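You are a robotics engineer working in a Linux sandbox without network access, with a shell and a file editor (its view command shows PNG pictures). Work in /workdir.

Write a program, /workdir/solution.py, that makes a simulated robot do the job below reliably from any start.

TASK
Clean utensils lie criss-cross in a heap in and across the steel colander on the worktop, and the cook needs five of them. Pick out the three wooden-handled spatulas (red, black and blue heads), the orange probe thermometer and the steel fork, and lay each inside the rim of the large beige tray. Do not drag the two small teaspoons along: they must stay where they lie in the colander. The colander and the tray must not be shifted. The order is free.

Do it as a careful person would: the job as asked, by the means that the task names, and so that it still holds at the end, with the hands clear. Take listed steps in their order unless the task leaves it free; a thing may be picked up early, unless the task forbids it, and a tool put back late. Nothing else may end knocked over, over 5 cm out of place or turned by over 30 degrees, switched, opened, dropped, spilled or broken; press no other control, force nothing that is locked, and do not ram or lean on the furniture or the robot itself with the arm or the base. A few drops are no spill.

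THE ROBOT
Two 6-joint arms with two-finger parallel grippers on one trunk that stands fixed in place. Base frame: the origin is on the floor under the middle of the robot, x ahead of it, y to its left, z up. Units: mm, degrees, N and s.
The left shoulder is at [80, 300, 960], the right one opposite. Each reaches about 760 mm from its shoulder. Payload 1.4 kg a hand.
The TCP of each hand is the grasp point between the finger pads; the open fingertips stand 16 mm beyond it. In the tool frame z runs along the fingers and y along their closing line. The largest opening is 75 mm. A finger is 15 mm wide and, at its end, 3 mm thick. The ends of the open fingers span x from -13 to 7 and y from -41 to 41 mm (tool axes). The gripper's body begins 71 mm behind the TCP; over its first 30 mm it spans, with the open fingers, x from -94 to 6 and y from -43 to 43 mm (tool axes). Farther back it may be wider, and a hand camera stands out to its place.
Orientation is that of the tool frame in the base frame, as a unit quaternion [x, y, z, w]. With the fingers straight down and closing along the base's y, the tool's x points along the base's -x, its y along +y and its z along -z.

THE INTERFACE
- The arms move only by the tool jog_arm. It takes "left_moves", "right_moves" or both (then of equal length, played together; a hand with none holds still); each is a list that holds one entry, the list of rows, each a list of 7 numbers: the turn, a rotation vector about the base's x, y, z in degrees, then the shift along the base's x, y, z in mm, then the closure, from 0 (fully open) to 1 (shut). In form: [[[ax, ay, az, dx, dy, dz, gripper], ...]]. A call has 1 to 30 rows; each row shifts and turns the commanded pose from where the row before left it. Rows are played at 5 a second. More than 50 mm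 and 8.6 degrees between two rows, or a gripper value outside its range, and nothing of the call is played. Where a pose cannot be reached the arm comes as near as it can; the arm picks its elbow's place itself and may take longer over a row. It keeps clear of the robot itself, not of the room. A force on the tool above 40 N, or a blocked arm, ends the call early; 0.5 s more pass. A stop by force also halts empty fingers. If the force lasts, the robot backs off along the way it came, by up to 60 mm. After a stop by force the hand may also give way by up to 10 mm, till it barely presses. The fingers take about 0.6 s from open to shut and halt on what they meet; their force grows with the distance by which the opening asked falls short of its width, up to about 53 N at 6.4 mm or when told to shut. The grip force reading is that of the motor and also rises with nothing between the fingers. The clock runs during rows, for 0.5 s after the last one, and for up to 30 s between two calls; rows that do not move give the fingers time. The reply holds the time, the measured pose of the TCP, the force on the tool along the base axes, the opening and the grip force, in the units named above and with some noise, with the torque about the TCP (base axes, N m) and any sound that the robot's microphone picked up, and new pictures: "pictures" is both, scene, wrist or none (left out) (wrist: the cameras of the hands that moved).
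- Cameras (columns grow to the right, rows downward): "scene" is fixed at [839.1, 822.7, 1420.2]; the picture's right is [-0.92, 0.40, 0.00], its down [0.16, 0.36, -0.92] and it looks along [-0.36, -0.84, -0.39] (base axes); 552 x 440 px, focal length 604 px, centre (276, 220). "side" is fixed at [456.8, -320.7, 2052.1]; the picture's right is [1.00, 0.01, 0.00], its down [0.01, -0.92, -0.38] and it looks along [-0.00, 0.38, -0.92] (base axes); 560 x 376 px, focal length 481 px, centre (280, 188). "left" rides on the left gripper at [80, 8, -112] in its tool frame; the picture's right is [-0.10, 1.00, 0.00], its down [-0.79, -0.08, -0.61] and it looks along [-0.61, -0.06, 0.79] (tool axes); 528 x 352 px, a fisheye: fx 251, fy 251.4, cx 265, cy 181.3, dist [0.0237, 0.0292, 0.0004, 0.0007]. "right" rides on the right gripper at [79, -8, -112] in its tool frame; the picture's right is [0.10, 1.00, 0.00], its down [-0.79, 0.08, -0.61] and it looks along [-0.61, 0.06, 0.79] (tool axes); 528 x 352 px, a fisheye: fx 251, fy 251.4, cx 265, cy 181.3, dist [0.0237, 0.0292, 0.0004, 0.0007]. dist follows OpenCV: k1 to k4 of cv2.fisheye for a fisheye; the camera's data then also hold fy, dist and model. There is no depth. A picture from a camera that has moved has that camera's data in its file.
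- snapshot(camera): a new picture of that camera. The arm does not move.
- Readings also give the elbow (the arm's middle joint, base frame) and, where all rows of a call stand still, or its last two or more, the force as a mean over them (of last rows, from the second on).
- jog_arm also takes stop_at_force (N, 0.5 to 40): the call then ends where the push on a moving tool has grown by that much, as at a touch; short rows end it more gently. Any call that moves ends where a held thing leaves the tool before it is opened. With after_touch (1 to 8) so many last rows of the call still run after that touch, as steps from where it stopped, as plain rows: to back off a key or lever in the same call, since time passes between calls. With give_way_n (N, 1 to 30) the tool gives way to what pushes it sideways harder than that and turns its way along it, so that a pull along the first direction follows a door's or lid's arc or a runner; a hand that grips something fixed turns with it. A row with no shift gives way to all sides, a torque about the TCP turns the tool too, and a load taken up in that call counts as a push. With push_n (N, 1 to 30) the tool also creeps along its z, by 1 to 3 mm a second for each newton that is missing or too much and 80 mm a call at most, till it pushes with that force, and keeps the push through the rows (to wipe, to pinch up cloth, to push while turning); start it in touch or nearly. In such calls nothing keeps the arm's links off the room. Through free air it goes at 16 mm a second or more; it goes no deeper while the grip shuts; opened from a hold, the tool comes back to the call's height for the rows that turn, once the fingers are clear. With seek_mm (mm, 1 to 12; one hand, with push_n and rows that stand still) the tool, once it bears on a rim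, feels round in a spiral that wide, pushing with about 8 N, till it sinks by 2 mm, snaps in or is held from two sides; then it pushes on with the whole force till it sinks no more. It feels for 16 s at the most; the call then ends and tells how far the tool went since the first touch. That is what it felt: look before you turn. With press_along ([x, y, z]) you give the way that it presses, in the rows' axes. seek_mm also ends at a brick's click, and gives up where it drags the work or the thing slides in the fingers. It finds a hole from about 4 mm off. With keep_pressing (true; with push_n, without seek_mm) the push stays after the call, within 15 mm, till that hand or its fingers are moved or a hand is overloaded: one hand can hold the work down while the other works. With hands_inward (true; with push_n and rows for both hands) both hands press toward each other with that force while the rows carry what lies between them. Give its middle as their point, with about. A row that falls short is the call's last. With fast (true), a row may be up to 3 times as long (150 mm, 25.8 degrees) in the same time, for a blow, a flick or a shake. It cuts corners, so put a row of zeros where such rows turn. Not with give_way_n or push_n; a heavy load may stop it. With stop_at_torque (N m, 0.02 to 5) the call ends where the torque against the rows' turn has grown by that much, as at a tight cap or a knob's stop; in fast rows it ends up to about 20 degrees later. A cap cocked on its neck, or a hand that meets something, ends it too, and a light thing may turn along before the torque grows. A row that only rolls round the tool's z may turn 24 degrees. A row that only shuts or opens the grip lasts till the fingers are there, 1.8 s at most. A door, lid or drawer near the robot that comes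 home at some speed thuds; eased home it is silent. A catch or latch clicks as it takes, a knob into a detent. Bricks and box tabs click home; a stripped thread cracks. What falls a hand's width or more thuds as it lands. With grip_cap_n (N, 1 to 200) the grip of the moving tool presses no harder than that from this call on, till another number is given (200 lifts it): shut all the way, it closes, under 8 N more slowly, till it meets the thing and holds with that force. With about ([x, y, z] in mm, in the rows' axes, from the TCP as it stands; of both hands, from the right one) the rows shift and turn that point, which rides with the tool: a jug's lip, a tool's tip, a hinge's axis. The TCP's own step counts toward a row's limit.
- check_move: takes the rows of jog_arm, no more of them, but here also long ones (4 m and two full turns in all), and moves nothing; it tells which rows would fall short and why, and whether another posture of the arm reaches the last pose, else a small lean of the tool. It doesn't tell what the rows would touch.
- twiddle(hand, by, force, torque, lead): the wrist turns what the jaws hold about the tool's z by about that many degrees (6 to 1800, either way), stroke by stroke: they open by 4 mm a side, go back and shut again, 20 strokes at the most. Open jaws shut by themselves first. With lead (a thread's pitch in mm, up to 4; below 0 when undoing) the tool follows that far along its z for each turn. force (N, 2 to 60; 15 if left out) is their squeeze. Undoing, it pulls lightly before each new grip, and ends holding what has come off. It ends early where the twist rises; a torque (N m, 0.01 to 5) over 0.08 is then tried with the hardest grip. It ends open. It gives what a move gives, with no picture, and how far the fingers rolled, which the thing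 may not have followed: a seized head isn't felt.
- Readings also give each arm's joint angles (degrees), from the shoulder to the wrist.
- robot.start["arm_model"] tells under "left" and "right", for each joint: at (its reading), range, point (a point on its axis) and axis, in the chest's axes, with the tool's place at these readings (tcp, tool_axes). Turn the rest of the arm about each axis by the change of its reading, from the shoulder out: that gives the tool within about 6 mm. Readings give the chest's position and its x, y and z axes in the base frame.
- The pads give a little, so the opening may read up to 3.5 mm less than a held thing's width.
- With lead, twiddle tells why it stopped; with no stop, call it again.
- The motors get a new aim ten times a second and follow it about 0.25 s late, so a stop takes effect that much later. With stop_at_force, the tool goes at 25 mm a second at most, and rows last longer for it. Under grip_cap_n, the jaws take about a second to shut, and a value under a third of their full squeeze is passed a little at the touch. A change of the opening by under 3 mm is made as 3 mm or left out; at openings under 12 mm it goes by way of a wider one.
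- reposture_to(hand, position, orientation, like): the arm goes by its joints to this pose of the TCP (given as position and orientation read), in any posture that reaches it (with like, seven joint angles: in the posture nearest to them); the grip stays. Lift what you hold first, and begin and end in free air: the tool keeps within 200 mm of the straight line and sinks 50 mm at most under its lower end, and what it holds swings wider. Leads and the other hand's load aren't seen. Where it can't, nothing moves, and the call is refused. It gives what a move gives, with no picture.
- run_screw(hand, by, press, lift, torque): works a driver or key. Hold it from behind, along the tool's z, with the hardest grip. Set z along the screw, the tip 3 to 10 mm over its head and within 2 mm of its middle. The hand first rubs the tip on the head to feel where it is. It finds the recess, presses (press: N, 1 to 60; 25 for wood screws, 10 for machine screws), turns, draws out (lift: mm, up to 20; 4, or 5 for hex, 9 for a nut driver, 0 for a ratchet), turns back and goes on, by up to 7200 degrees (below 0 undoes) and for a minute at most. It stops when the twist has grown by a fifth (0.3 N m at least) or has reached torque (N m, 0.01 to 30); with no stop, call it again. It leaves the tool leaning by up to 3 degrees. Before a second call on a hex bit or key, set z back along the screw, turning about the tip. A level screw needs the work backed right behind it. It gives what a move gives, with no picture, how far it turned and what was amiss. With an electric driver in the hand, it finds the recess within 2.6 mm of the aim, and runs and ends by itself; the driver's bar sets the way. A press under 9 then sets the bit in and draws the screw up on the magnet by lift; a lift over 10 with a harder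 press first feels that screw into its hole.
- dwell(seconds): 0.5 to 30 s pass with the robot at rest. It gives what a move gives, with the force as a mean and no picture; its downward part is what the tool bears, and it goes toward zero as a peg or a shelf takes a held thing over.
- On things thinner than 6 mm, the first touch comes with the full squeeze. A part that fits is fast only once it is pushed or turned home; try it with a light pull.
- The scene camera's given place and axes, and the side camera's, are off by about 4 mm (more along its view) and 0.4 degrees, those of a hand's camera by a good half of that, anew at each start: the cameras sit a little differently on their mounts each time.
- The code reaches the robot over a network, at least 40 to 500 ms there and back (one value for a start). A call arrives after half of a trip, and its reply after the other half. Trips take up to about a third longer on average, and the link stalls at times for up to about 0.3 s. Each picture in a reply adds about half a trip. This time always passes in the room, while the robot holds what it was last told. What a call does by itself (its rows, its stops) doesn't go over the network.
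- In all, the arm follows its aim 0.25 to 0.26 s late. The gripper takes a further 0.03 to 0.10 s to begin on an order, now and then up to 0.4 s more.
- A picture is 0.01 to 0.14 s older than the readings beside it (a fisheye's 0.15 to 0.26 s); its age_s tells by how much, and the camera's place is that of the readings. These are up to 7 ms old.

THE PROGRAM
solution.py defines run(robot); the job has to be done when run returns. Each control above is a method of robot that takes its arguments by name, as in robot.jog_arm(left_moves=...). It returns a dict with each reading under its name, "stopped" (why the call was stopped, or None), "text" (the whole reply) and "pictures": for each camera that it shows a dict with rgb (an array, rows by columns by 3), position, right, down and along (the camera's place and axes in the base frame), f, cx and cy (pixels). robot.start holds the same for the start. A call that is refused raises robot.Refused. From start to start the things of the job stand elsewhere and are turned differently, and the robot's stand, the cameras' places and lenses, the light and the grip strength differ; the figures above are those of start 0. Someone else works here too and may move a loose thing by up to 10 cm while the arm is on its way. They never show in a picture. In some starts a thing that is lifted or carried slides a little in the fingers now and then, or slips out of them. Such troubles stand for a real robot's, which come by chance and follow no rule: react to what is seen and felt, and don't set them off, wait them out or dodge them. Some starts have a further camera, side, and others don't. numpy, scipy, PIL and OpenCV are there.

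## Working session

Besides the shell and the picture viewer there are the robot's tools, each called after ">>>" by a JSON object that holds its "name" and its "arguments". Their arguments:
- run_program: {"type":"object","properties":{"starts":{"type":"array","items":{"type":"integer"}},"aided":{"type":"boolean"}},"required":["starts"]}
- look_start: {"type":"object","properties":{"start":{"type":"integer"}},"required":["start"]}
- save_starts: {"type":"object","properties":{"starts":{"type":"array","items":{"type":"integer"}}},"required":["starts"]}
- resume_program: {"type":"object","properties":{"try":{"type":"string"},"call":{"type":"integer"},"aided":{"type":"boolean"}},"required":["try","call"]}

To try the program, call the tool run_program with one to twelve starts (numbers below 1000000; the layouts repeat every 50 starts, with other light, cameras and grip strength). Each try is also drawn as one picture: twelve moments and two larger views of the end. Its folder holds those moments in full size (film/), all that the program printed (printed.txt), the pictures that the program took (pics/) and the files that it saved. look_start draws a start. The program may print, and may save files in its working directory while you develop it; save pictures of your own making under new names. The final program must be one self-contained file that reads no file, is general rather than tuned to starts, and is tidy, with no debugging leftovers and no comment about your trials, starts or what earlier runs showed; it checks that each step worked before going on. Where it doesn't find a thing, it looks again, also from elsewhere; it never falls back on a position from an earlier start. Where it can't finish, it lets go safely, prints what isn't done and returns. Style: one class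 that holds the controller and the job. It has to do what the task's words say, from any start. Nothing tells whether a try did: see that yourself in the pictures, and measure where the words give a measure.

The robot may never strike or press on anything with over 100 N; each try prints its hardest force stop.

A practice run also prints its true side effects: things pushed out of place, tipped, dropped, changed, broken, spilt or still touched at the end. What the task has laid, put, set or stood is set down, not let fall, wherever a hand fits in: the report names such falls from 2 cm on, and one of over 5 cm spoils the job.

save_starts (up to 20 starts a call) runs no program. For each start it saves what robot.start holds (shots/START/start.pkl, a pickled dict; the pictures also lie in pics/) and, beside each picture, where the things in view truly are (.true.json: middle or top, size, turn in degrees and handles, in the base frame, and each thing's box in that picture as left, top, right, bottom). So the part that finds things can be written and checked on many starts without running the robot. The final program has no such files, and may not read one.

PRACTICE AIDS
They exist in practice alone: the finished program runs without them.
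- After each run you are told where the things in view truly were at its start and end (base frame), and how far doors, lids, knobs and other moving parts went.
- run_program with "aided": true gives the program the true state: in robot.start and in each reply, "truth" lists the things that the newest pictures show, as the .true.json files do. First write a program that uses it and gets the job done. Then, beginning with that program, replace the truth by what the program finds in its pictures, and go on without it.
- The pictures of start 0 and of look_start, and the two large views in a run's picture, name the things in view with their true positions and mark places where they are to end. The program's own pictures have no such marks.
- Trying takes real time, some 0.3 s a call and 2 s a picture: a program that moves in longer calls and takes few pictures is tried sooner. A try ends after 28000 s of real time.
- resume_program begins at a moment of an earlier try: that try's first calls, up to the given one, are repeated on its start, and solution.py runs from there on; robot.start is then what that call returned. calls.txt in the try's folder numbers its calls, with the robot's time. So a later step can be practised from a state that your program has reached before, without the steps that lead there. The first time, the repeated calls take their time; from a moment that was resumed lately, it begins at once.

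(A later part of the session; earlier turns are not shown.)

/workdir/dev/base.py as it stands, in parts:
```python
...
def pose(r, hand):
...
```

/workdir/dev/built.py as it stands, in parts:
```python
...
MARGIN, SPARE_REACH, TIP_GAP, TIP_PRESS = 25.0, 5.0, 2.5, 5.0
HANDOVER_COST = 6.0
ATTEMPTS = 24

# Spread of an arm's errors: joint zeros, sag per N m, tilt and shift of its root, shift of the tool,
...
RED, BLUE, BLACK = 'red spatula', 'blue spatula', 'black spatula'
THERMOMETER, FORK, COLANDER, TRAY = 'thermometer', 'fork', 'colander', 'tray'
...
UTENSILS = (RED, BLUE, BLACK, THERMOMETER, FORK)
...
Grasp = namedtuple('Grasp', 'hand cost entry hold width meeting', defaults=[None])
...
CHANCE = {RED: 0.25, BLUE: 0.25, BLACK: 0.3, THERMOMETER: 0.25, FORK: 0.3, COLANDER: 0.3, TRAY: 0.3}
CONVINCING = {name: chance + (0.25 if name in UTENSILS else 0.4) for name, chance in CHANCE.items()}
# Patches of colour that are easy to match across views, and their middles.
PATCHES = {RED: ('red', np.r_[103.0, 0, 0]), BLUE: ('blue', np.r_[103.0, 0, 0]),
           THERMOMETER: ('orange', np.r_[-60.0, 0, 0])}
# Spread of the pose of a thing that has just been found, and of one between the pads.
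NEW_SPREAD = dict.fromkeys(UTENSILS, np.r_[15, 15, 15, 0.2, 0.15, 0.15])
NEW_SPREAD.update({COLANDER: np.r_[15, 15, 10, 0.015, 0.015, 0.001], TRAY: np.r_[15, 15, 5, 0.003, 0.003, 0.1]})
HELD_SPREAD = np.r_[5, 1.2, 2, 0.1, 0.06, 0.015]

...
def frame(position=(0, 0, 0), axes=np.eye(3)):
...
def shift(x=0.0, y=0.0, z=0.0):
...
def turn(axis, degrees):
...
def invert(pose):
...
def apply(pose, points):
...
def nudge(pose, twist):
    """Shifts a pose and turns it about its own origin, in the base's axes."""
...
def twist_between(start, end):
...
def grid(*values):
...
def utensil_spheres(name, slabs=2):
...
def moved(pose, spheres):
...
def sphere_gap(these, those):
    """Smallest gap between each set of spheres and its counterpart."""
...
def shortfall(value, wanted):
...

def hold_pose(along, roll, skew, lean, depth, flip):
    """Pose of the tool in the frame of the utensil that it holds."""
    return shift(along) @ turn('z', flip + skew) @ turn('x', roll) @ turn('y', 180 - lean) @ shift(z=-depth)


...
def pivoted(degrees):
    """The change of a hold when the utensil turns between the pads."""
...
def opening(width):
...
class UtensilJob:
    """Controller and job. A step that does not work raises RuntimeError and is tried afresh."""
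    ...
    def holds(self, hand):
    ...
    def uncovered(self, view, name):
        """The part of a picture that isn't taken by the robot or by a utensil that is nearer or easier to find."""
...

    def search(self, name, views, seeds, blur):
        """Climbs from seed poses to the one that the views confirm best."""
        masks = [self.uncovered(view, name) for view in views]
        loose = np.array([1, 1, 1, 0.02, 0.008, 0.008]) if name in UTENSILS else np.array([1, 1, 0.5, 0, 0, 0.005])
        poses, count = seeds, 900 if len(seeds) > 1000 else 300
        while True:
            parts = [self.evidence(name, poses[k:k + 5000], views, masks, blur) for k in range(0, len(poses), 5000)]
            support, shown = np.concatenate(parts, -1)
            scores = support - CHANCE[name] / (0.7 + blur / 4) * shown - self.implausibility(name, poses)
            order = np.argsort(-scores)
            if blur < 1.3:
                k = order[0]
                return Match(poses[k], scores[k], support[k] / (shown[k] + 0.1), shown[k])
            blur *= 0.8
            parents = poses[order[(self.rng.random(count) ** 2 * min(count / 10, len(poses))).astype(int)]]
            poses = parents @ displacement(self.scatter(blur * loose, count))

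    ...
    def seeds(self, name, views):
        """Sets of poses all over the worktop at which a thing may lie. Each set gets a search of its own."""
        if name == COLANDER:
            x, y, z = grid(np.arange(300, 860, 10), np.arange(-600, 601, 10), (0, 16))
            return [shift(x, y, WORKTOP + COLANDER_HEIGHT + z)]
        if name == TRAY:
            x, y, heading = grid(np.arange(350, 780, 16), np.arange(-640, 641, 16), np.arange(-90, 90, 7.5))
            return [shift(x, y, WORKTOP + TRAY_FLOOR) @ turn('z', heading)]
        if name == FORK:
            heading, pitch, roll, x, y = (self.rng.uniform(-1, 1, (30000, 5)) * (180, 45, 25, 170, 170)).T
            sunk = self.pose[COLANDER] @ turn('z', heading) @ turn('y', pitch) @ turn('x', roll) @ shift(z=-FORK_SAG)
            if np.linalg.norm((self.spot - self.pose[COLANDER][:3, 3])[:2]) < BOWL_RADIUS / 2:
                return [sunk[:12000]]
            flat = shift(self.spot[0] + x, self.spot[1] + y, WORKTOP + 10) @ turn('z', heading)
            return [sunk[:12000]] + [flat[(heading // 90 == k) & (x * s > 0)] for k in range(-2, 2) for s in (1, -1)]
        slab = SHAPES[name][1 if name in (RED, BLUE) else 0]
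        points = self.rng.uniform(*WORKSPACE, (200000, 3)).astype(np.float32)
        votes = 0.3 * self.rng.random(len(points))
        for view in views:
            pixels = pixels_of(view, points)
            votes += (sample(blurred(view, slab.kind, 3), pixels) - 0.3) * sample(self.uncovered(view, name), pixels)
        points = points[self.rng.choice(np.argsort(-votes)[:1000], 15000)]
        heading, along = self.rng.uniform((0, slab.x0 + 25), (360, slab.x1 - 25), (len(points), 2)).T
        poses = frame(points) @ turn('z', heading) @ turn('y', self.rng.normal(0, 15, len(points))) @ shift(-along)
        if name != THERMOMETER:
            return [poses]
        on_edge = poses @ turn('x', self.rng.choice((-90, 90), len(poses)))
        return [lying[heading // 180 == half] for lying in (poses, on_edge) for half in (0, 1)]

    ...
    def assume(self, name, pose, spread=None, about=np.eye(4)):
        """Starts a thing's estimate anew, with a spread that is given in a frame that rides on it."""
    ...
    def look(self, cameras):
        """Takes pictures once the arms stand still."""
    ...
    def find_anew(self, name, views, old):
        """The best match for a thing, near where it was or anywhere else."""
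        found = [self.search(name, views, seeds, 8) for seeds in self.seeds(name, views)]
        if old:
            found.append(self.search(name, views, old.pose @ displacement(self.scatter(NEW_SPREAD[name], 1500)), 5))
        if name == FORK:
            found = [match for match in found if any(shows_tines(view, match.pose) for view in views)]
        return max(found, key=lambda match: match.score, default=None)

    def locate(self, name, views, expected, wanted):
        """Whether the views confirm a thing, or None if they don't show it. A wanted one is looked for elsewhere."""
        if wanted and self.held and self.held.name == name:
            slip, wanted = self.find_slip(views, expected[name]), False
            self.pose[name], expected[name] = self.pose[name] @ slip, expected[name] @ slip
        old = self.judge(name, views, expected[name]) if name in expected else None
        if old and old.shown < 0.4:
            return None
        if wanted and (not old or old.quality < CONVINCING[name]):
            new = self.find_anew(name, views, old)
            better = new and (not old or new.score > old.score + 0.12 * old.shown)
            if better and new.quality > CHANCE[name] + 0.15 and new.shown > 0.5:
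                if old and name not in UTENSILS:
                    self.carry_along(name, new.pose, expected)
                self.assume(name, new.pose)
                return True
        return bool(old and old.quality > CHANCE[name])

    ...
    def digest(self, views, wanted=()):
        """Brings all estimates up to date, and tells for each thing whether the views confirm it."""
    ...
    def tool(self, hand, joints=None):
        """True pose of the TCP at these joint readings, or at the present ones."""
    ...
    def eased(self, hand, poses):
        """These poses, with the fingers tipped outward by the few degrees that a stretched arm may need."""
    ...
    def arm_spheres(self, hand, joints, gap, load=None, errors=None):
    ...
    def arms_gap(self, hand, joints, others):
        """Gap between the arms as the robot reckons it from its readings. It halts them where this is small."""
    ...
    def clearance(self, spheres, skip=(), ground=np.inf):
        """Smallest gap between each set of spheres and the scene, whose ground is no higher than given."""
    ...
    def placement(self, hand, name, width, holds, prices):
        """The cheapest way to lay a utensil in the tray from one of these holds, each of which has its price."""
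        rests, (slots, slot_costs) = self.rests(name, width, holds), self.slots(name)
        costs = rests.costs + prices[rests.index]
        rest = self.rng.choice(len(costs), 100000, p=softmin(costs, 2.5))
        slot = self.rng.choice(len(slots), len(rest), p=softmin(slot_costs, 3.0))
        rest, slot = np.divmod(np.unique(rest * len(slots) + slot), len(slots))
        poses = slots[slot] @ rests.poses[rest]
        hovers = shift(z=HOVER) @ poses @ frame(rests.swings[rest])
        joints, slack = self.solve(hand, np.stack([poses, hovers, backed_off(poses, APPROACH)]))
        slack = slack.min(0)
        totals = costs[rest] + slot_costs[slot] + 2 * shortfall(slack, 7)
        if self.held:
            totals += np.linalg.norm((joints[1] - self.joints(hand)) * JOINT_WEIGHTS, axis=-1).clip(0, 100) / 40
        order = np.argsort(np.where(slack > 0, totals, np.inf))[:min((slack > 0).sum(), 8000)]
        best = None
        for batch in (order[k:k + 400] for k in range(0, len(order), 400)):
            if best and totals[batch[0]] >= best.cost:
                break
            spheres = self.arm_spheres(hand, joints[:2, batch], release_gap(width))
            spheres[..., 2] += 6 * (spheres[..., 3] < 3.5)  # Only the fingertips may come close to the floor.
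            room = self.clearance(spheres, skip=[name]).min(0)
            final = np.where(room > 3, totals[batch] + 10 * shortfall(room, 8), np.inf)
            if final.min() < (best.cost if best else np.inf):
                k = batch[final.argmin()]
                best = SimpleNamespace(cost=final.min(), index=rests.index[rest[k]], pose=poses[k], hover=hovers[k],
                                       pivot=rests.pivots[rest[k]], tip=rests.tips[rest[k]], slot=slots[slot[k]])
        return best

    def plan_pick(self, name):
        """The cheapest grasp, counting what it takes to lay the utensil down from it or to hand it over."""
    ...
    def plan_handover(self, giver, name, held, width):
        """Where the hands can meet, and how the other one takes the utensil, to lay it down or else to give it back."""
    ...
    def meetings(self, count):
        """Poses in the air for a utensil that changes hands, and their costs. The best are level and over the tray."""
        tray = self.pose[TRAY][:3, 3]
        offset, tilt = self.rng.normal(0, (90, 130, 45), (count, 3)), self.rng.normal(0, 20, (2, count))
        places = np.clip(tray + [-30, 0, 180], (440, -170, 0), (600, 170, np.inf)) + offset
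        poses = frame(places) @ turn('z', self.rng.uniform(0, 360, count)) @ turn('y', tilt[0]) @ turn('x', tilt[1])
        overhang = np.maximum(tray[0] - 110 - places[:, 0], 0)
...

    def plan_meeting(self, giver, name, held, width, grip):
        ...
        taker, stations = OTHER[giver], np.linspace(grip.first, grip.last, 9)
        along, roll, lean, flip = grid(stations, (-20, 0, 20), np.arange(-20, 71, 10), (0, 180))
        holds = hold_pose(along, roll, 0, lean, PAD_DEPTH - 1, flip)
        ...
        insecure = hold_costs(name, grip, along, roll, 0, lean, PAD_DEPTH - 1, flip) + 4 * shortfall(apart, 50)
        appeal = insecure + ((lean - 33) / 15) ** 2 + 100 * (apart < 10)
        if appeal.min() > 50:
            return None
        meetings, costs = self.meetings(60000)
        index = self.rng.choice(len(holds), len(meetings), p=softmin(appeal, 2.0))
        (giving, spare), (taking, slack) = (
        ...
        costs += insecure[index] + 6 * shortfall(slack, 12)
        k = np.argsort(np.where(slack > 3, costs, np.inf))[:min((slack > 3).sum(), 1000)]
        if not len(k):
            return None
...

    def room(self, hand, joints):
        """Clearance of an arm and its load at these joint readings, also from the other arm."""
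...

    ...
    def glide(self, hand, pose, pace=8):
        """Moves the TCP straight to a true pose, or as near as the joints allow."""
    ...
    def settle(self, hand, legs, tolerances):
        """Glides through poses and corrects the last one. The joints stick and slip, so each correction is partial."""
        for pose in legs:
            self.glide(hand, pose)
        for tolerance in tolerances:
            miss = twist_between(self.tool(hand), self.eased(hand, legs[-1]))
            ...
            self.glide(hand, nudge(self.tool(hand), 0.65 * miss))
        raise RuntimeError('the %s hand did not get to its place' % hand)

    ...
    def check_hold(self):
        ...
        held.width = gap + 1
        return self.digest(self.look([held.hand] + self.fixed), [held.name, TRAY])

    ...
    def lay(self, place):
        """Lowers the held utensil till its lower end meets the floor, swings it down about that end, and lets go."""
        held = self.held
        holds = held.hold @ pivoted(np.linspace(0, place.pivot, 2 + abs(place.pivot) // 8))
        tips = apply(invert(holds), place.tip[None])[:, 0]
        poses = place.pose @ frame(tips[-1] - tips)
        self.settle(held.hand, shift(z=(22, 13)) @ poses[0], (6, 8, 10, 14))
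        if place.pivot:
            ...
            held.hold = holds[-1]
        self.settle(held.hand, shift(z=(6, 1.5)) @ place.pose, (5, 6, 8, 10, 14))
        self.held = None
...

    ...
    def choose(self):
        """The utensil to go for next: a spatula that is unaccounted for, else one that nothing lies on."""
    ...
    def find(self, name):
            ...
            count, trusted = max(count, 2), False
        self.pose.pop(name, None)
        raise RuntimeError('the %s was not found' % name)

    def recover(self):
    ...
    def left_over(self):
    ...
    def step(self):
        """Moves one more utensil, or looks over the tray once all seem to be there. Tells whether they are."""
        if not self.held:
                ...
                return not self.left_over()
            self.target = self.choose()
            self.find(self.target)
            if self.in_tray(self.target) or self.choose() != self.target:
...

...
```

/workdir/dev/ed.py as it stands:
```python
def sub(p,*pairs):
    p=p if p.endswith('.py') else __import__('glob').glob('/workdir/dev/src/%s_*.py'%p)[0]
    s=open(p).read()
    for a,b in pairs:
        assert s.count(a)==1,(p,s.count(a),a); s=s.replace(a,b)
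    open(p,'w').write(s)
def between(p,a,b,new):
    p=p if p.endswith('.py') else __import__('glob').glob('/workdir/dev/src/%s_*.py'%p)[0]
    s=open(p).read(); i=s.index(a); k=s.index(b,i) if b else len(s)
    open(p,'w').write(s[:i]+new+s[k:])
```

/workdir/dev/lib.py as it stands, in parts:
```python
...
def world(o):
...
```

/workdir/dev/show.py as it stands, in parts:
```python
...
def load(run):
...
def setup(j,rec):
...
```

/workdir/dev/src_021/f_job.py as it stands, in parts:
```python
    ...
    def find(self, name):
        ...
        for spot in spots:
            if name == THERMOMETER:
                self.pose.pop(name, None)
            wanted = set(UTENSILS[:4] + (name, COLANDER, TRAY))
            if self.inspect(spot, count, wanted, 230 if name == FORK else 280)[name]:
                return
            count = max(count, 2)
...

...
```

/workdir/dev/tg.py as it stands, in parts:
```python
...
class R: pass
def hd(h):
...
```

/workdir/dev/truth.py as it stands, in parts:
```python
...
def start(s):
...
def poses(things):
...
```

```bash
cd /workdir/dev; cat truth.py; cat > x5.py <<'EOF'
from lib import *
out=[]
for s in range(50):
    try: st,o=truth.start(s)
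    except Exception as e: continue
    P=world(o)
    if THERMOMETER not in P or COLANDER not in P: continue
    L=invert(frame(P[COLANDER][:3,3]))@P[THERMOMETER]; ends=apply(L,np.array([[-110.,0,0],[110,0,0]]))
    out.append('%d z%.0f r%.0f pitch%.0f roll%.0f ends r%.0f z%.0f, r%.0f z%.0f'%(s,L[2,3],np.hypot(*L[:2,3]),np.degrees(np.arcsin(L[2,0])),np.degrees(np.arcsin(L[2,1])),np.hypot(*ends[0,:2]),ends[0,2],np.hypot(*ends[1,:2]),ends[1,2]))
print('\n'.join(' | '.join(out[i:i+2]) for i in range(0,len(out),2)))
EOF
timeout 300 python x5.py
```

```text
import json,glob,pickle
import numpy as np
from scipy.spatial.transform import Rotation as Rot
NAMES={'silicone spatula':'red','turner':'black','dough scraper':'blue','probe thermometer':'thermometer','fork':'fork','colander':'colander','serving tray':'tray'}
def start(s):
    st=pickle.load(open(f'/workdir/shots/{s}/start.pkl','rb'))
    th={}
    for f in glob.glob(f'/workdir/shots/{s}/pics/*.true.json'):
        for t in json.load(open(f))['things']: th[t['name']]=t
    if 'colander' not in th:
        c=np.array(th['turner']['centre'])+[-3,3,-84]; th['colander']=dict(name='colander',centre=list(c),yaw=0,tilt=0)
    return st,poses(th.values())
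def poses(things):
    out={}
    for t in things:
        n=NAMES.get(t['name'])
        if not n: continue
        pitch={'red':t['tilt'],'black':0.9,'blue':2.9,'thermometer':0.5 if t['tilt']<10 else -t['tilt'],'fork':-t['tilt']}.get(n,0)
        if t['tilt']==0: pitch=0
        out[n]=(np.array(t['centre'],float),Rot.from_euler('ZY',[t['yaw'],pitch],degrees=True).as_matrix())
    return out
0 z-2 r2 pitch-1 roll0 ends r108 z-1, r112 z-3 | 1 z-2 r2 pitch-1 roll0 ends r108 z-1, r112 z-3
2 z-2 r2 pitch-1 roll0 ends r108 z-1, r112 z-3 | 3 z-2 r2 pitch-1 roll0 ends r108 z-1, r112 z-3
4 z-2 r2 pitch-1 roll0 ends r108 z-1, r112 z-3 | 5 z-2 r2 pitch-1 roll0 ends r108 z-1, r112 z-3
6 z-2 r2 pitch-1 roll0 ends r108 z-1, r112 z-3 | 7 z-2 r2 pitch-1 roll0 ends r108 z-1, r112 z-3
8 z-2 r2 pitch-1 roll0 ends r108 z-1, r112 z-3 | 9 z-2 r2 pitch-1 roll0 ends r108 z-1, r112 z-3
10 z-2 r2 pitch-1 roll0 ends r108 z-1, r112 z-3 | 11 z-2 r2 pitch-1 roll0 ends r108 z-1, r112 z-3
12 z-2 r2 pitch-1 roll0 ends r108 z-1, r112 z-3 | 13 z-2 r2 pitch-1 roll0 ends r108 z-1, r112 z-3
14 z-2 r2 pitch-1 roll0 ends r108 z-1, r112 z-3 | 15 z-2 r2 pitch-1 roll0 ends r108 z-1, r112 z-3
16 z-2 r2 pitch-1 roll0 ends r108 z-1, r112 z-3 | 17 z-2 r2 pitch-1 roll0 ends r108 z-1, r112 z-3
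18 z-2 r2 pitch-1 roll0 ends r108 z-1, r112 z-3 | 19 z-2 r2 pitch-1 roll0 ends r108 z-1, r112 z-3
20 z-2 r2 pitch-1 roll0 ends r108 z-1, r112 z-3 | 21 z-2 r2 pitch-1 roll0 ends r108 z-1, r112 z-3
22 z-2 r2 pitch-1 roll0 ends r108 z-1, r112 z-3 | 23 z-2 r2 pitch-1 roll0 ends r108 z-1, r112 z-3
24 z-2 r2 pitch-1 roll0 ends r108 z-1, r112 z-3 | 25 z-2 r2 pitch-1 roll0 ends r108 z-1, r112 z-3
26 z-2 r2 pitch-1 roll0 ends r108 z-1, r112 z-3 | 27 z-2 r2 pitch-1 roll0 ends r108 z-1, r112 z-3
28 z-2 r2 pitch-1 roll0 ends r108 z-1, r112 z-3 | 29 z-2 r2 pitch-1 roll0 ends r108 z-1, r112 z-3
30 z-2 r2 pitch-1 roll0 ends r108 z-1, r112 z-3 | 31 z-2 r2 pitch-1 roll0 ends r108 z-1, r112 z-3
32 z-2 r2 pitch-1 roll0 ends r108 z-1, r112 z-3 | 33 z-2 r2 pitch-1 roll0 ends r108 z-1, r112 z-3
34 z-2 r2 pitch-1 roll0 ends r108 z-1, r112 z-3 | 35 z-2 r2 pitch-1 roll0 ends r108 z-1, r112 z-3
36 z-2 r2 pitch-1 roll0 ends r108 z-1, r112 z-3 | 37 z-2 r2 pitch-1 roll0 ends r108 z-1, r112 z-3
38 z-2 r2 pitch-1 roll0 ends r108 z-1, r112 z-3 | 39 z-2 r2 pitch-1 roll0 ends r108 z-1, r112 z-3
40 z-38 r34 pitch39 roll0 ends r52 z-107, r120 z31 | 41 z-2 r2 pitch-1 roll0 ends r108 z-1, r112 z-3
42 z-2 r2 pitch-1 roll0 ends r108 z-1, r112 z-3 | 43 z-2 r2 pitch-1 roll0 ends r108 z-1, r112 z-3
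44 z-2 r2 pitch-1 roll0 ends r108 z-1, r112 z-3 | 45 z-2 r2 pitch-1 roll0 ends r108 z-1, r112 z-3
46 z-2 r2 pitch-1 roll0 ends r108 z-1, r112 z-3 | 47 z-38 r40 pitch35 roll0 ends r55 z-101, r128 z25
48 z-2 r2 pitch-1 roll0 ends r108 z-1, r112 z-3 | 49 z-2 r2 pitch-1 roll0 ends r108 z-1, r112 z-3
```

```bash
cd /workdir/dev; cat > x6.py <<'EOF'
from show import *
for run in sorted(glob.glob('/workdir/runs/0[12][0-9]_start3*')):
    try: st,recs=pickle.load(open(run+'/log.pkl','rb'))
    except Exception: continue
    out=[]
    for k,r in enumerate(recs):
        P=r['after']
        if r['held'] and r['held']['name']==THERMOMETER: break
        if THERMOMETER in P and THERMOMETER in r['wanted']:
            L=invert(frame(P[COLANDER][:3,3]))@P[THERMOMETER]
            out.append('%d:z%.0f p%.0f r%.0f'%(k,L[2,3],np.degrees(np.arcsin(L[2,0])),np.degrees(np.arcsin(L[2,1]))))
    print(run[-12:],' | '.join(out[:7]),flush=True); del st,recs
EOF
timeout 550 python x6.py
```

```text
018_start300 2:z-1 p1 r2 | 8:z-2 p1 r2 | 14:z-2 p1 r2 | 24:z-2 p1 r2
018_start301 2:z-15 p-6 r25 | 8:z-16 p-6 r24 | 14:z-7 p-1 r27 | 20:z-2 p1 r3
018_start302 2:z-13 p-6 r-6 | 8:z-10 p-5 r-6 | 14:z-2 p0 r1 | 20:z-1 p1 r-2
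018_start303 2:z14 p12 r5 | 3:z14 p13 r3 | 4:z14 p12 r3 | 10:z9 p9 r1 | 16:z8 p8 r-0 | 22:z-1 p1 r3
018_start305 2:z-5 p-1 r2 | 8:z-2 p1 r1 | 14:z-1 p1 r1 | 20:z-1 p1 r2
018_start306 2:z-1 p2 r1 | 8:z-1 p1 r2 | 14:z-2 p1 r1 | 20:z-1 p1 r-2
018_start307 2:z-29 p-17 r-12 | 8:z-29 p-18 r-3 | 18:z-2 p1 r1 | 24:z-1 p0 r4
018_start309 2:z-49 p-30 r7 | 8:z-48 p-28 r9 | 14:z-48 p-28 r12 | 20:z-2 p1 r1
019_start311 2:z-6 p-1 r8 | 8:z-6 p0 r15 | 14:z-3 p2 r10 | 24:z-72 p-14 r-8 | 27:z-69 p-14 r7 | 30:z-33 p28 r-10
019_start320 2:z-10 p-5 r-13 | 8:z-10 p-4 r-15 | 18:z-10 p-5 r-14 | 24:z-3 p2 r-12
019_start322 2:z-6 p-2 r-10 | 8:z-2 p1 r-4 | 14:z-2 p1 r-1 | 20:z-2 p1 r-7
019_start324 2:z-21 p-8 r29 | 8:z-9 p-6 r5 | 18:z-2 p1 r2 | 24:z-1 p1 r-4 | 26:z-3 p0 r0
019_start327 2:z-3 p1 r-8 | 8:z-2 p1 r-3 | 18:z-2 p1 r-2 | 25:z-2 p1 r-1
019_start332 2:z-15 p-24 r7 | 8:z-25 p-22 r-20 | 14:z-22 p-19 r-24 | 24:z-37 p31 r19
019_start345 2:z1 p4 r-9 | 8:z-1 p1 r-14 | 14:z-2 p1 r-1 | 20:z-2 p0 r-0
019_start347 8:z-45 p10 r22 | 18:z-45 p10 r26 | 24:z-47 p22 r-11
020_start304 2:z-1 p1 r6 | 8:z-1 p2 r2 | 14:z-2 p1 r2 | 20:z-1 p1 r-0 | 21:z-2 p1 r0
020_start319 2:z-7 p-2 r-12 | 8:z-2 p1 r-9 | 18:z-2 p2 r-5 | 32:z-2 p2 r-6
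020_start330 2:z4 p5 r6 | 12:z-1 p1 r3 | 18:z-2 p1 r6 | 24:z-1 p1 r3
020_start336 2:z31 p25 r-0 | 12:z30 p26 r-0 | 13:z-1 p1 r1 | 14:z-1 p1 r1 | 20:z-2 p1 r2 | 30:z-1 p1 r3
020_start339 2:z-7 p-3 r-13 | 8:z-2 p1 r-9 | 14:z-2 p1 r-2 | 20:z-1 p1 r-1 | 21:z-2 p1 r-2
020_start340 2:z-41 p27 r-20 | 8:z-39 p28 r-21 | 18:z-38 p28 r-23 | 24:z-38 p29 r22
020_start344 2:z-2 p1 r-1 | 8:z-2 p1 r0 | 14:z-2 p1 r1 | 20:z-2 p1 r-2
020_start346 2:z7 p7 r2 | 8:z-1 p1 r1 | 14:z-1 p1 r2 | 20:z-1 p1 r-8
021_start336 
022_start336 
023_start336 0:z-126 p1 r1 | 10:z-128 p-1 r3
024_start301 0:z-128 p-0 r1 | 12:z-128 p-0 r1 | 13:z-128 p-0 r1 | 14:z-128 p-0 r1 | 15:z-145 p-41 r-7 | 16:z-90 p10 r-2 | 17:z-116 p15 r-1
025_start308 2:z-16 p-5 r30 | 8:z-14 p-5 r30 | 18:z-6 p2 r31 | 24:z-2 p1 r2
025_start310 2:z-8 p1 r29 | 8:z-4 p3 r32 | 14:z-5 p3 r33 | 24:z-1 p2 r2
025_start314 2:z-10 p-6 r-8 | 8:z-8 p-3 r0 | 18:z-2 p1 r2 | 24:z-2 p0 r-3
025_start315 2:z-11 p-5 r-12 | 9:z-14 p-8 r-14 | 19:z-17 p-9 r-13 | 25:z-2 p2 r-9
025_start321 2:z-9 p-4 r-15 | 8:z-6 p-2 r-11 | 18:z-2 p1 r-3 | 25:z-2 p1 r0
025_start325 2:z-7 p-2 r-11 | 8:z-2 p1 r-9 | 18:z-2 p1 r-3 | 32:z-2 p1 r0
025_start333 2:z-2 p-0 r5 | 8:z-1 p1 r2 | 18:z-2 p1 r1 | 24:z-37 p30 r21
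025_start335 2:z-2 p0 r-1 | 8:z-2 p1 r1 | 18:z-2 p1 r1 | 24:z-2 p1 r1
025_start343 2:z-30 p-18 r6 | 8:z-29 p-18 r5 | 19:z-31 p-17 r6 | 29:z-37 p31 r3
025_start348 2:z-2 p2 r1 | 9:z-2 p1 r0 | 15:z-3 p2 r-0 | 21:z-2 p2 r-5
025_start369 2:z-2 p1 r-3 | 8:z-2 p1 r-3 | 18:z-2 p1 r-1 | 32:z-2 p1 r-1
```

```bash
cd /workdir/dev; cat > p5.py <<'EOF'
from ed import *
sub('c',("""    def search(self, name, views, seeds, blur):
        \"\"\"Climbs from seed poses to the one that the views confirm best.\"\"\"
        masks = [self.uncovered(view, name) for view in views]
        loose = np.array([1, 1, 1, 0.02, 0.008, 0.008]) if name in UTENSILS else np.array([1, 1, 0.5, 0, 0, 0.005])
""","""    def search(self, name, views, seeds, blur, level=False):
        \"\"\"Climbs from seed poses to the one that the views confirm best.\"\"\"
        masks = [self.uncovered(view, name) for view in views]
        loose = np.array([1, 1, 0.5, 0, 0, 0.005] if level or name not in UTENSILS else [1, 1, 1, 0.02, 0.008, 0.008])
"""),
("""        if name == FORK:
            found = [match for match in found if any""","""        if name == THERMOMETER:
            across = self.search(name, views, self.pose[COLANDER] @ turn('z', np.arange(360)), 5, level=True)
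            found.append(across._replace(score=across.score + 0.3))
        if name == FORK:
            found = [match for match in found if any"""),
('''        """The best match for a thing, near where it was or anywhere else."""''',
 '''        """The best match for a thing, near where it was or anywhere else.

        The thermometer just spans the bowl, so it is most likely to lie level across the rim."""'''),
("                self.assume(name, new.pose)\n                return True","                flat = name == THERMOMETER and new.pose[2, 2] > 0.999\n                self.assume(name, new.pose, LEVEL_SPREAD if flat else None)\n                return True"))
sub('a',("""CONVINCING = {name: chance + (0.25 if name in UTENSILS else 0.4) for name, chance in CHANCE.items()}
""","""CONVINCING = {RED: 0.5, BLUE: 0.5, BLACK: 0.55, THERMOMETER: 0.7, FORK: 0.55, COLANDER: 0.7, TRAY: 0.7}
"""),
("# Spread of the pose of a thing that has just been found, and of one between the pads.","# Spread of the pose of a thing that has just been found, of one that lies level, and of one between the pads."),
("HELD_SPREAD =","LEVEL_SPREAD = np.r_[6, 6, 3, 0.02, 0.015, 0.05]\nHELD_SPREAD ="))
EOF
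python p5.py; cat > x7.py <<'EOF'
from show import *
def desc(P):
    if THERMOMETER not in P: return 'none'
    L=invert(frame(P[COLANDER][:3,3]))@P[THERMOMETER]
    return 'xy%.0f z%.0f p%.0f r%.0f'%(np.hypot(*L[:2,3]),L[2,3],np.degrees(np.arcsin(L[2,0])),np.degrees(np.arcsin(L[2,1])))
for a in sys.argv[1:]:
    j,recs=load(a); out=[]; t=time.time()
    ks=[k for k,r in enumerate(recs) if THERMOMETER in r['wanted']]
    last=next((k for k,r in enumerate(recs) if r['held'] and r['held']['name']==THERMOMETER),len(recs))
    ks=[k for k in ks if k<last]
    for k in ks[:2]+ks[-1:]:
        rec=recs[k]; vs=setup(j,rec); j.spot=rec['after'][COLANDER][:3,3]; j.digest(vs,[THERMOMETER]); out.append('%d: %s (was %s)'%(k,desc(j.pose),desc(rec['after'])))
    print(a,' | '.join(out),'%.0fs'%(time.time()-t),flush=True)
EOF
(timeout 570 python x7.py 018_start301 018_start303 018_start307 018_start309 019_start311 019_start324 019_start332 019_start347 > o1.txt 2>&1 &
timeout 570 python x7.py 020_start336 020_start340 025_start308 025_start310 025_start315 025_start333 025_start343 > o2.txt 2>&1; wait); cat o1.txt o2.txt
```

```text
018_start301 2: xy4 z-2 p0 r0 (was xy4 z-15 p-6 r25) | 8: xy4 z-1 p1 r0 (was xy5 z-16 p-6 r24) | 20: xy4 z-2 p1 r0 (was xy4 z-2 p1 r3) 10s
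018_start303 2: xy3 z-2 p0 r0 (was xy1 z14 p12 r5) | 3: xy1 z14 p13 r3 (was xy1 z14 p13 r3) | 22: xy4 z-1 p1 r0 (was xy4 z-1 p1 r3) 9s
018_start307 2: xy4 z-3 p0 r0 (was xy2 z-29 p-17 r-12) | 8: xy3 z-2 p0 r0 (was xy1 z-29 p-18 r-3) | 24: xy4 z-1 p0 r1 (was xy4 z-1 p0 r4) 10s
018_start309 2: xy3 z-2 p-0 r-0 (was xy24 z-49 p-30 r7) | 8: xy3 z-2 p1 r-0 (was xy22 z-48 p-28 r9) | 20: xy3 z-2 p1 r0 (was xy3 z-2 p1 r1) 10s
019_start311 2: xy3 z-4 p0 r0 (was xy4 z-6 p-1 r8) | 8: xy4 z-6 p0 r15 (was xy4 z-6 p0 r15) | 30: xy55 z-35 p30 r-57 (was xy52 z-33 p28 r-10) 5s
019_start324 2: xy4 z-4 p-0 r0 (was xy5 z-21 p-8 r29) | 8: xy1 z-1 p0 r0 (was xy4 z-9 p-6 r5) | 26: xy4 z-3 p0 r0 (was xy4 z-3 p0 r0) 7s
019_start332 2: xy3 z-3 p0 r-0 (was xy107 z-15 p-24 r7) | 8: xy2 z-1 p1 r-0 (was xy106 z-25 p-22 r-20) | 24: xy47 z-37 p31 r19 (was xy47 z-37 p31 r19) 7s
019_start347 2: xy42 z-39 p29 r8 (was none) | 8: xy42 z-37 p28 r-6 (was xy45 z-45 p10 r22) | 24: xy42 z-38 p29 r13 (was xy47 z-47 p22 r-11) 7s
020_start336 2: xy4 z-3 p0 r0 (was xy92 z31 p25 r-0) | 12: xy3 z-2 p1 r0 (was xy90 z30 p26 r-0) | 30: xy3 z-2 p1 r1 (was xy3 z-1 p1 r3) 10s
020_start340 2: xy4 z-9 p-0 r-0 (was xy36 z-41 p27 r-20) | 8: xy35 z-39 p28 r-21 (was xy35 z-39 p28 r-21) | 24: xy35 z-38 p29 r24 (was xy36 z-38 p29 r22) 10s
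025_start308 2: xy4 z-3 p0 r0 (was xy5 z-16 p-5 r30) | 8: xy5 z-2 p1 r0 (was xy5 z-14 p-5 r30) | 24: xy4 z-2 p1 r0 (was xy4 z-2 p1 r2) 10s
025_start310 2: xy4 z-3 p0 r0 (was xy2 z-8 p1 r29) | 8: xy2 z-4 p3 r32 (was xy2 z-4 p3 r32) | 24: xy3 z-1 p1 r0 (was xy3 z-1 p2 r2) 8s
025_start315 2: xy2 z-3 p0 r-0 (was xy4 z-11 p-5 r-12) | 9: xy3 z-14 p-8 r-14 (was xy3 z-14 p-8 r-14) | 25: xy3 z-2 p1 r-0 (was xy3 z-2 p2 r-9) 8s
025_start333 2: xy3 z-2 p0 r0 (was xy3 z-2 p-0 r5) | 8: xy3 z-1 p1 r2 (was xy3 z-1 p1 r2) | 24: xy44 z-37 p30 r21 (was xy44 z-37 p30 r21) 8s
025_start343 2: xy5 z-4 p-0 r0 (was xy4 z-30 p-18 r6) | 8: xy2 z-2 p1 r0 (was xy6 z-29 p-18 r5) | 29: xy53 z-37 p31 r3 (was xy53 z-37 p31 r3) 11s
```

```bash
cd /workdir/dev; cat > x8.py <<'EOF'
from show import *
for a in sys.argv[1:]:
    j,recs=load(a); out=[]; t=time.time()
    ks=[k for k,r in enumerate(recs) if THERMOMETER in r['wanted']]
    for k in ks[:2]:
        rec=recs[k]; vs=setup(j,rec)
        for v,P in zip(vs,rec['poses']): v.pose=P
        j.pose=dict(rec['after']); j.pose.pop(THERMOMETER,None)
        f=max([j.search(THERMOMETER,vs,s,8) for s in j.seeds(THERMOMETER,vs)],key=lambda m:m.score)
        c=j.search(THERMOMETER,vs,j.pose[COLANDER]@turn('z',np.arange(360)),5,level=True)
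        L=invert(j.pose[COLANDER])@c.pose
        out.append('%d: free %.2f (q%.2f s%.1f p%.0f) across %.2f (q%.2f s%.1f z%.0f r%.0f) d%.2f'%(k,f.score,f.quality,f.shown,np.degrees(np.arcsin(f.pose[2,0])),c.score,c.quality,c.shown,L[2,3],np.hypot(*L[:2,3]),f.score-c.score))
    print(a[-3:],' | '.join(out),flush=True)
EOF
(timeout 570 python x8.py 018_start301 018_start303 018_start307 018_start309 019_start311 019_start324 019_start332 019_start347 > o1.txt 2>&1 &
timeout 570 python x8.py 020_start336 020_start340 025_start308 025_start310 025_start315 025_start333 025_start343 > o2.txt 2>&1; wait); cat o1.txt o2.txt
```

```text
301 2: free 0.88 (q0.91 s1.2 p-5) across 0.87 (q0.91 s1.2 z-1 r3) d0.01 | 8: free 1.22 (q0.86 s1.9 p0) across 1.18 (q0.84 s1.9 z-0 r3) d0.04
303 2: free 0.86 (q0.88 s1.2 p-19) across 0.91 (q0.96 s1.2 z-2 r6) d-0.04 | 3: free 1.37 (q0.84 s2.2 p2) across 1.27 (q0.84 s2.1 z-1 r3) d0.11
307 2: free 1.00 (q1.02 s1.2 p-1) across 0.96 (q0.98 s1.2 z-1 r3) d0.03 | 8: free 1.46 (q0.95 s2.0 p0) across 1.46 (q0.95 s2.0 z-1 r3) d0.00
309 2: free 0.95 (q1.05 s1.1 p-4) across 0.87 (q1.02 s1.0 z-0 r5) d0.08 | 8: free 1.46 (q0.92 s2.1 p1) across 1.45 (q0.92 s2.0 z-1 r3) d0.01
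311 2: free 0.94 (q0.99 s1.2 p-4) across 0.84 (q0.91 s1.2 z-4 r5) d0.11 | 8: free 0.76 (q0.91 s1.2 p4) across 0.92 (q0.94 s1.2 z-3 r2) d-0.16
324 2: free 0.72 (q0.94 s0.9 p3) across 0.64 (q0.91 s0.9 z-5 r4) d0.08 | 8: free 0.62 (q0.90 s0.8 p-22) across 0.66 (q0.89 s0.9 z-3 r1) d-0.04
332 2: free 0.89 (q0.94 s1.2 p-4) across 0.81 (q0.89 s1.1 z-3 r3) d0.08 | 8: free 0.85 (q0.91 s1.2 p7) across 0.84 (q0.95 s1.1 z1 r2) d0.01
347 2: free 0.30 (q0.76 s0.6 p30) across 0.01 (q0.22 s0.3 z4 r4) d0.29 | 8: free 0.25 (q0.48 s0.9 p35) across 0.05 (q0.41 s0.1 z2 r6) d0.20
336 2: free 0.78 (q0.67 s1.7 p22) across 0.72 (q0.93 s0.9 z-4 r5) d0.06 | 12: free 0.98 (q0.87 s1.5 p-15) across 1.08 (q0.86 s1.6 z-4 r3) d-0.09
340 2: free 0.42 (q0.55 s1.3 p44) across 0.18 (q0.42 s0.8 z-10 r2) d0.25 | 8: free 0.26 (q0.40 s1.7 p-13) across 0.02 (q0.26 s1.4 z-9 r1) d0.24
308 2: free 0.87 (q0.99 s1.0 p-3) across 0.86 (q1.00 s1.0 z-4 r5) d0.00 | 8: free 1.21 (q0.97 s1.6 p0) across 1.20 (q0.98 s1.5 z-1 r4) d0.00
310 2: free 1.08 (q1.03 s1.3 p-3) across 0.99 (q0.97 s1.3 z-3 r4) d0.09 | 8: free 1.43 (q0.92 s2.0 p2) across 1.41 (q0.95 s1.9 z-2 r3) d0.02
315 2: free 0.96 (q1.01 s1.1 p-0) across 0.94 (q0.98 s1.2 z-4 r1) d0.02 | 9: free 1.36 (q0.88 s2.1 p1) across 1.30 (q0.85 s2.1 z-4 r3) d0.06
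333 2: free 0.82 (q0.95 s1.1 p8) across 0.79 (q0.95 s1.0 z-1 r3) d0.03 | 8: free 1.22 (q0.92 s1.7 p1) across 1.23 (q0.92 s1.7 z1 r1) d-0.01
343 2: free 0.93 (q0.91 s1.3 p16) across 0.92 (q0.96 s1.2 z-3 r3) d0.01 | 8: free 1.43 (q0.93 s2.0 p1) across 1.42 (q0.92 s2.0 z1 r1) d0.01
```

```bash
cd /workdir/dev; cat > p6.py <<'EOF'
from ed import *
sub('c',("across._replace(score=across.score + 0.3)","across._replace(score=1.3 * across.score)"))
sub('d',("""        offset, tilt = self.rng.normal(0, (90, 130, 45), (count, 3)), self.rng.normal(0, 20, (2, count))
""","""        offset = self.rng.normal(0, (90, 130, 45), (count, 3))
        tilt = self.rng.normal(0, self.rng.choice((20, 45), count), (2, count))
"""),
("grid(stations, (-20, 0, 20), np.arange(-20, 71, 10), (0, 180))","grid(stations, np.arange(-30, 31, 15), np.arange(-30, 91, 10), (0, 180))"),
("""        appeal = insecure + ((lean - 33) / 15) ** 2 + 100 * (apart < 10)
""","""        appeal = insecure + np.minimum(((lean - 33) / 15) ** 2, 4) + 100 * (apart < 10)
"""),
("self.meetings(60000)","self.meetings(80000)"))
between('d',"        k = np.argsort(np.where(slack > 3, costs, np.inf))","    def room(self",'''        load, free = moved(invert(held), utensil_spheres(name)), []
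        for k in batches(costs, slack > 3, 4000):
            one = self.arm_spheres(giver, giving[0, k], width + 16, load)
            two = self.arm_spheres(taker, taking[1, k], opening(grip.width))
            room = np.minimum(self.clearance(one, skip=[name]), self.clearance(two, skip=[name]))
            gaps = np.min([self.arms_gap(giver, giving[i, k], taking[j, k]) for i, j in ((0, 0), (0, 1), (1, 0))], 0)
            costs[k] += 6 * shortfall(gaps, 50)
            free += list(k[(room > 30) & (sphere_gap(one, two) > 8) & (gaps > 12)])
            if len(free) > 300:
                break
        if not free:
            return None
        k = np.array(sorted(free, key=costs.item))
        k = k[np.unique(index[k], return_index=True)[1]]
        place = self.placement(taker, name, grip.width, holds[index[k]], costs[k])
        cost, k = (place.cost, k[place.index]) if place else (costs[k].min() + RELAY_COST, k[costs[k].argmin()])
        return Grasp(taker, cost + HANDOVER_COST - 2, holds[index[k]], holds[index[k]], grip.width, giving[0, k])

''')
sub('d',("""        order = np.argsort(np.where(slack > 0, totals, np.inf))[:min((slack > 0).sum(), 8000)]
        best = None
        for batch in (order[k:k + 400] for k in range(0, len(order), 400)):
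""","""        best = None
        for batch in batches(totals, slack > 0, 8000):
"""))
sub('a',("HANDOVER_COST = 6.0\n","# What it costs to change hands, and to do so where the other hand can't lay the utensil down either.\nHANDOVER_COST, RELAY_COST = 6.0, 50.0\n"),
("def hold_pose(",'''def batches(costs, able, limit):
    """Indices of the cheapest of those that are able, a few hundred at a time."""
    order = np.flatnonzero(able)[np.argsort(costs[able])[:limit]]
    return [order[k:k + 400] for k in range(0, len(order), 400)]


def hold_pose('''))
EOF
python p6.py; cat > tsl.py <<'EOF'
from lib import *
from tg import hd,R
for s in map(int,sys.argv[1:]):
    st,o=truth.start(s); r=R(); r.start=st; j=UtensilJob(r); P=world(o); t=time.time()
    if TRAY not in P or THERMOMETER not in P: print(s,'no truth'); continue
    j.pose={n:P[n] for n in (TRAY,COLANDER)}
    for n,y in ((RED,-79),(BLACK,0),(BLUE,79)): j.pose[n]=P[TRAY]@turn('z',0. if P[TRAY][0,0]>0 else 180.)@shift(0,y,5)
    yaw=np.degrees(np.arctan2(P[THERMOMETER][1,0],P[THERMOMETER][0,0])); n=THERMOMETER
    j.pose[n]=frame(P[COLANDER][:3,3])@turn('z',yaw+j.rng.choice((-15.,10.)))@shift(42,15,-37)@turn('y',-30.)@turn('x',15.)
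    p=j.plan_pick(n)
    if not p: print(s,'NONE'); continue
    txt='%s%d c%.0f %s'%(p.hand[0],p.width,p.cost,hd(p.entry)); tp=time.time()-t
    for k in range(3):
        d=j.placement(p.hand,n,p.width,p.hold[None],np.zeros(1))
        if d and d.cost<HANDOVER_COST+3: break
        h=j.plan_handover(p.hand,n,p.hold,p.width)
        if not h or d and h.cost>d.cost: break
        p=h; txt+=' => %s%d c%.0f %s'%(p.hand[0],p.width,p.cost,hd(p.hold))
    print(s,txt,'lay c%.0f piv%d'%(d.cost,d.pivot) if d else 'NOPLACE','%.0fs'%tp,flush=True)
EOF
(timeout 570 python tsl.py $(seq 0 24) > o1.txt 2>&1 &
timeout 570 python tsl.py $(seq 25 49) > o2.txt 2>&1; wait); cat o1.txt o2.txt | cut -c1-170
```

```text
0 l3 c7 u55 l24 r-34 s0 lay c1 piv0 2s
1 l3 c12 u53 l17 r-35 s0 lay c7 piv0 17s
2 l3 c11 u16 l-6 r-44 s0 => r33 c7 u-62 l30 r15 s0 lay c0 piv0 7s
3 l3 c9 u52 l27 r-19 s0 lay c4 piv0 13s
4 l3 c31 u64 l22 r-46 s0 => r33 c12 u-77 l70 r0 s0 lay c3 piv24 5s
5 l3 c6 u51 l24 r-21 s0 lay c2 piv0 13s
6 l3 c7 u33 l15 r-11 s0 lay c3 piv-24 6s
7 l3 c9 u47 l20 r-18 s0 lay c5 piv-24 13s
8 l3 c17 u53 l13 r-40 s0 => r33 c11 u-77 l70 r0 s0 lay c3 piv24 5s
9 l3 c9 u47 l24 r-15 s0 lay c4 piv-24 16s
10 l3 c10 u53 l24 r-30 s0 lay c5 piv0 2s
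11 l3 c14 u60 l39 r-28 s0 lay c1 piv0 2s
12 l3 c10 u33 l13 r-21 s0 lay c6 piv-24 25s
13 l3 c12 u15 l-4 r-39 s0 => r33 c8 u-78 l20 r15 s0 lay c0 piv0 14s
14 l3 c21 u54 l23 r-33 s0 => r33 c16 u-77 l80 r0 s0 lay c3 piv32 5s
15 l3 c18 u53 l13 r-40 s0 => r33 c12 u-77 l80 r0 s0 lay c3 piv32 5s
16 l3 c15 u15 l-0 r-32 s0 => r33 c11 u-78 l20 r15 s0 lay c0 piv0 16s
17 l3 c11 u15 l-5 r-41 s0 => r33 c8 u-78 l20 r15 s0 lay c0 piv0 8s
18 l3 c9 u50 l20 r-27 s0 lay c5 piv0 12s
19 r3 c8 u58 l40 r-18 s0 lay c0 piv0 2s
20 l3 c25 u57 l22 r-41 s0 => r33 c14 u-77 l80 r0 s0 lay c3 piv32 5s
21 l3 c17 u52 l14 r-39 s0 => r33 c12 u-77 l70 r0 s0 lay c3 piv24 5s
22 l33 c5 u-34 l-11 r-15 s0 lay c4 piv-32 3s
23 l33 c5 u-30 l-10 r-15 s0 lay c4 piv-32 3s
24 l3 c21 u54 l23 r-34 s0 => r33 c15 u-77 l80 r0 s0 lay c3 piv32 4s
25 l3 c12 u22 l-4 r-44 s0 => r33 c8 u-78 l20 r15 s0 lay c0 piv0 7s
26 l3 c11 u17 l-4 r-40 s0 => r33 c8 u-78 l20 r15 s0 lay c0 piv0 16s
27 l3 c17 u50 l14 r-37 s0 => r33 c13 u-77 l80 r0 s0 lay c3 piv32 5s
28 l3 c17 u45 l14 r-32 s0 => r33 c13 u-77 l80 r0 s0 lay c3 piv32 9s
29 l3 c12 u16 l-3 r-38 s0 => r33 c8 u-78 l20 r15 s0 lay c0 piv0 6s
30 l3 c7 u55 l23 r-33 s0 lay c2 piv0 2s
31 l3 c10 u42 l17 r-19 s0 lay c6 piv-24 18s
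32 l3 c12 u55 l24 r-35 s0 lay c6 piv0 2s
33 l3 c17 u53 l15 r-38 s0 => r33 c12 u-77 l70 r0 s0 lay c3 piv24 5s
34 l3 c6 u53 l24 r-27 s0 lay c2 piv0 2s
35 l3 c17 u53 l14 r-38 s0 => r33 c12 u-77 l80 r0 s0 lay c3 piv32 5s
36 l3 c23 u63 l41 r-35 s0 lay c1 piv0 2s
37 l3 c13 u23 l-1 r-39 s0 => r33 c8 u-78 l20 r15 s0 lay c0 piv0 13s
38 l3 c11 u22 l5 r-22 s0 lay c7 piv-32 26s
39 l3 c16 u58 l23 r-39 s0 lay c5 piv0 2s
40 r3 c10 u54 l42 r-7 s0 lay c0 piv0 9s
41 l3 c11 u22 l7 r-21 s0 lay c7 piv-32 18s
42 l3 c22 u56 l23 r-36 s0 => r33 c15 u-77 l80 r0 s0 lay c3 piv32 5s
43 l3 c21 u54 l23 r-32 s0 => r33 c15 u-77 l80 r0 s0 lay c3 piv32 5s
44 l3 c26 u60 l23 r-42 s0 => r33 c13 u-77 l80 r0 s0 lay c3 piv32 5s
45 l33 c6 u-39 l-11 r-16 s0 lay c5 piv-40 4s
46 l3 c16 u60 l39 r-25 s0 lay c4 piv0 13s
47 r3 c7 u54 l42 r1 s0 lay c0 piv0 9s
48 l33 c7 u-60 l-16 r-19 s0 lay c6 piv-40 3s
49 l33 c7 u-60 l-16 r-19 s0 lay c6 piv-40 4s
```

```bash
cd /workdir/dev; cat > x9.py <<'EOF'
import glob,re,numpy as np,collections
C=collections.Counter(); big=[]
for run in sorted(glob.glob('/workdir/runs/0[12][0-9]_start3*')):
    try: L=open(run+'/log.txt').read().split('\n')
    except Exception: continue
    mode=None
    for l in L:
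        if ' LAY ' in l: mode='lay'; i=0
        if ' TAKE ' in l: mode='take'; i=0
        m=re.search(r'settle (\d+) \[(.*?)\] \[(.*?)\] F (.*)',l)
        if m:
            n=int(m.group(1)); d=np.array(m.group(2).split(),float); a=np.array(m.group(3).split(),float); e=np.linalg.norm(np.r_[d,np.radians(a)*60])
            C[mode,i,n]+=1
            if mode=='lay' and (n>2 and e>4 or n>3): big.append((run[-3:],i,n,round(e,1),d.tolist(),m.group(4)))
            i+=1
print(sorted(C.items())); [print(b) for b in big]
EOF
python x9.py
```

```text
[(('lay', 0, 2), 178), (('lay', 0, 3), 3), (('lay', 0, 5), 1), (('lay', 1, 2), 178), (('lay', 1, 3), 3), (('lay', 1, 6), 1), (('take', 0, 3), 79), (('take', 0, 4), 65), (('take', 0, 5), 56), (('take', 0, 6), 31), (('take', 0, 7), 9), (('take', 0, 8), 7), (('take', 0, 9), 5), (('take', 0, 10), 3), (('take', 0, 12), 1)]
('343', 0, 5, np.float64(13.3), [-6.6, -3.7, -10.6], '[-0.8, 0.6, 8.6]')
('343', 1, 6, np.float64(23.1), [-17.4, -10.4, -9.5], '[3.1, 0.8, 1.2]')
('343', 1, 3, np.float64(4.2), [-1.2, -0.7, -3.9], '[3.4, 0.4, 3.6]')
```

```bash
cd /workdir/dev; cat > p7.py <<'EOF'
from ed import *
between('e',"        for pose in legs:\n            self.glide(hand, pose)\n        for tolerance","        raise RuntimeError('the %s hand did not get",'''        goal = self.eased(hand, legs[-1])
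        for tolerance in tolerances:
            for pose in legs:
                self.glide(hand, pose)
            miss = twist_between(self.tool(hand), goal)
            if np.linalg.norm(miss * [1, 1, 1, 60, 60, 60]) < tolerance:
                return
            legs = [nudge(self.tool(hand), 0.65 * miss)]
''')
sub('f',("""        held = self.held
        holds = held.hold @ pivoted(""","""        held = self.held
        tolerances = np.array([5, 7, 9]) + 2 * self.failures[held.name]
        holds = held.hold @ pivoted("""),
("@ poses[0], (6, 8, 10, 14))","@ poses[0], tolerances[1:])"),
("@ place.pose, (5, 6, 8, 10, 14))","@ place.pose, tolerances)"),
("""        return self.digest(self.look([held.hand] + self.fixed), [held.name, TRAY])""",
"""        return self.digest(self.look([held.hand] + self.fixed), [held.name, TRAY, *filter(self.in_tray, UTENSILS)])"""),
("""        self.pose.pop(name, None)
        raise RuntimeError('the %s was not found' % name)""","""        self.pose.pop(name, None)
        self.failures[name] += 2
        raise RuntimeError('the %s was not found' % name)"""),
('''        """Moves one more utensil, or looks over the tray once all seem to be there. Tells whether they are."""''',
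 '''        """Moves one more utensil, or looks over the tray once all seem to be there. Tells whether to stop."""'''),
("""            self.target = self.choose()
""","""            if all(self.failures[name] >= PATIENCE for name in self.left_over()):
                return True
            self.target = self.choose()
"""))
sub('a',("ATTEMPTS = 24\n","# How many steps the whole job may take, and after how many setbacks a utensil is given up.\nATTEMPTS, PATIENCE = 24, 9\n"))
EOF
python p7.py; awk 'length>120' src/*.py; python mk.py 025_start343 29
```

```text
resume at call 270
```

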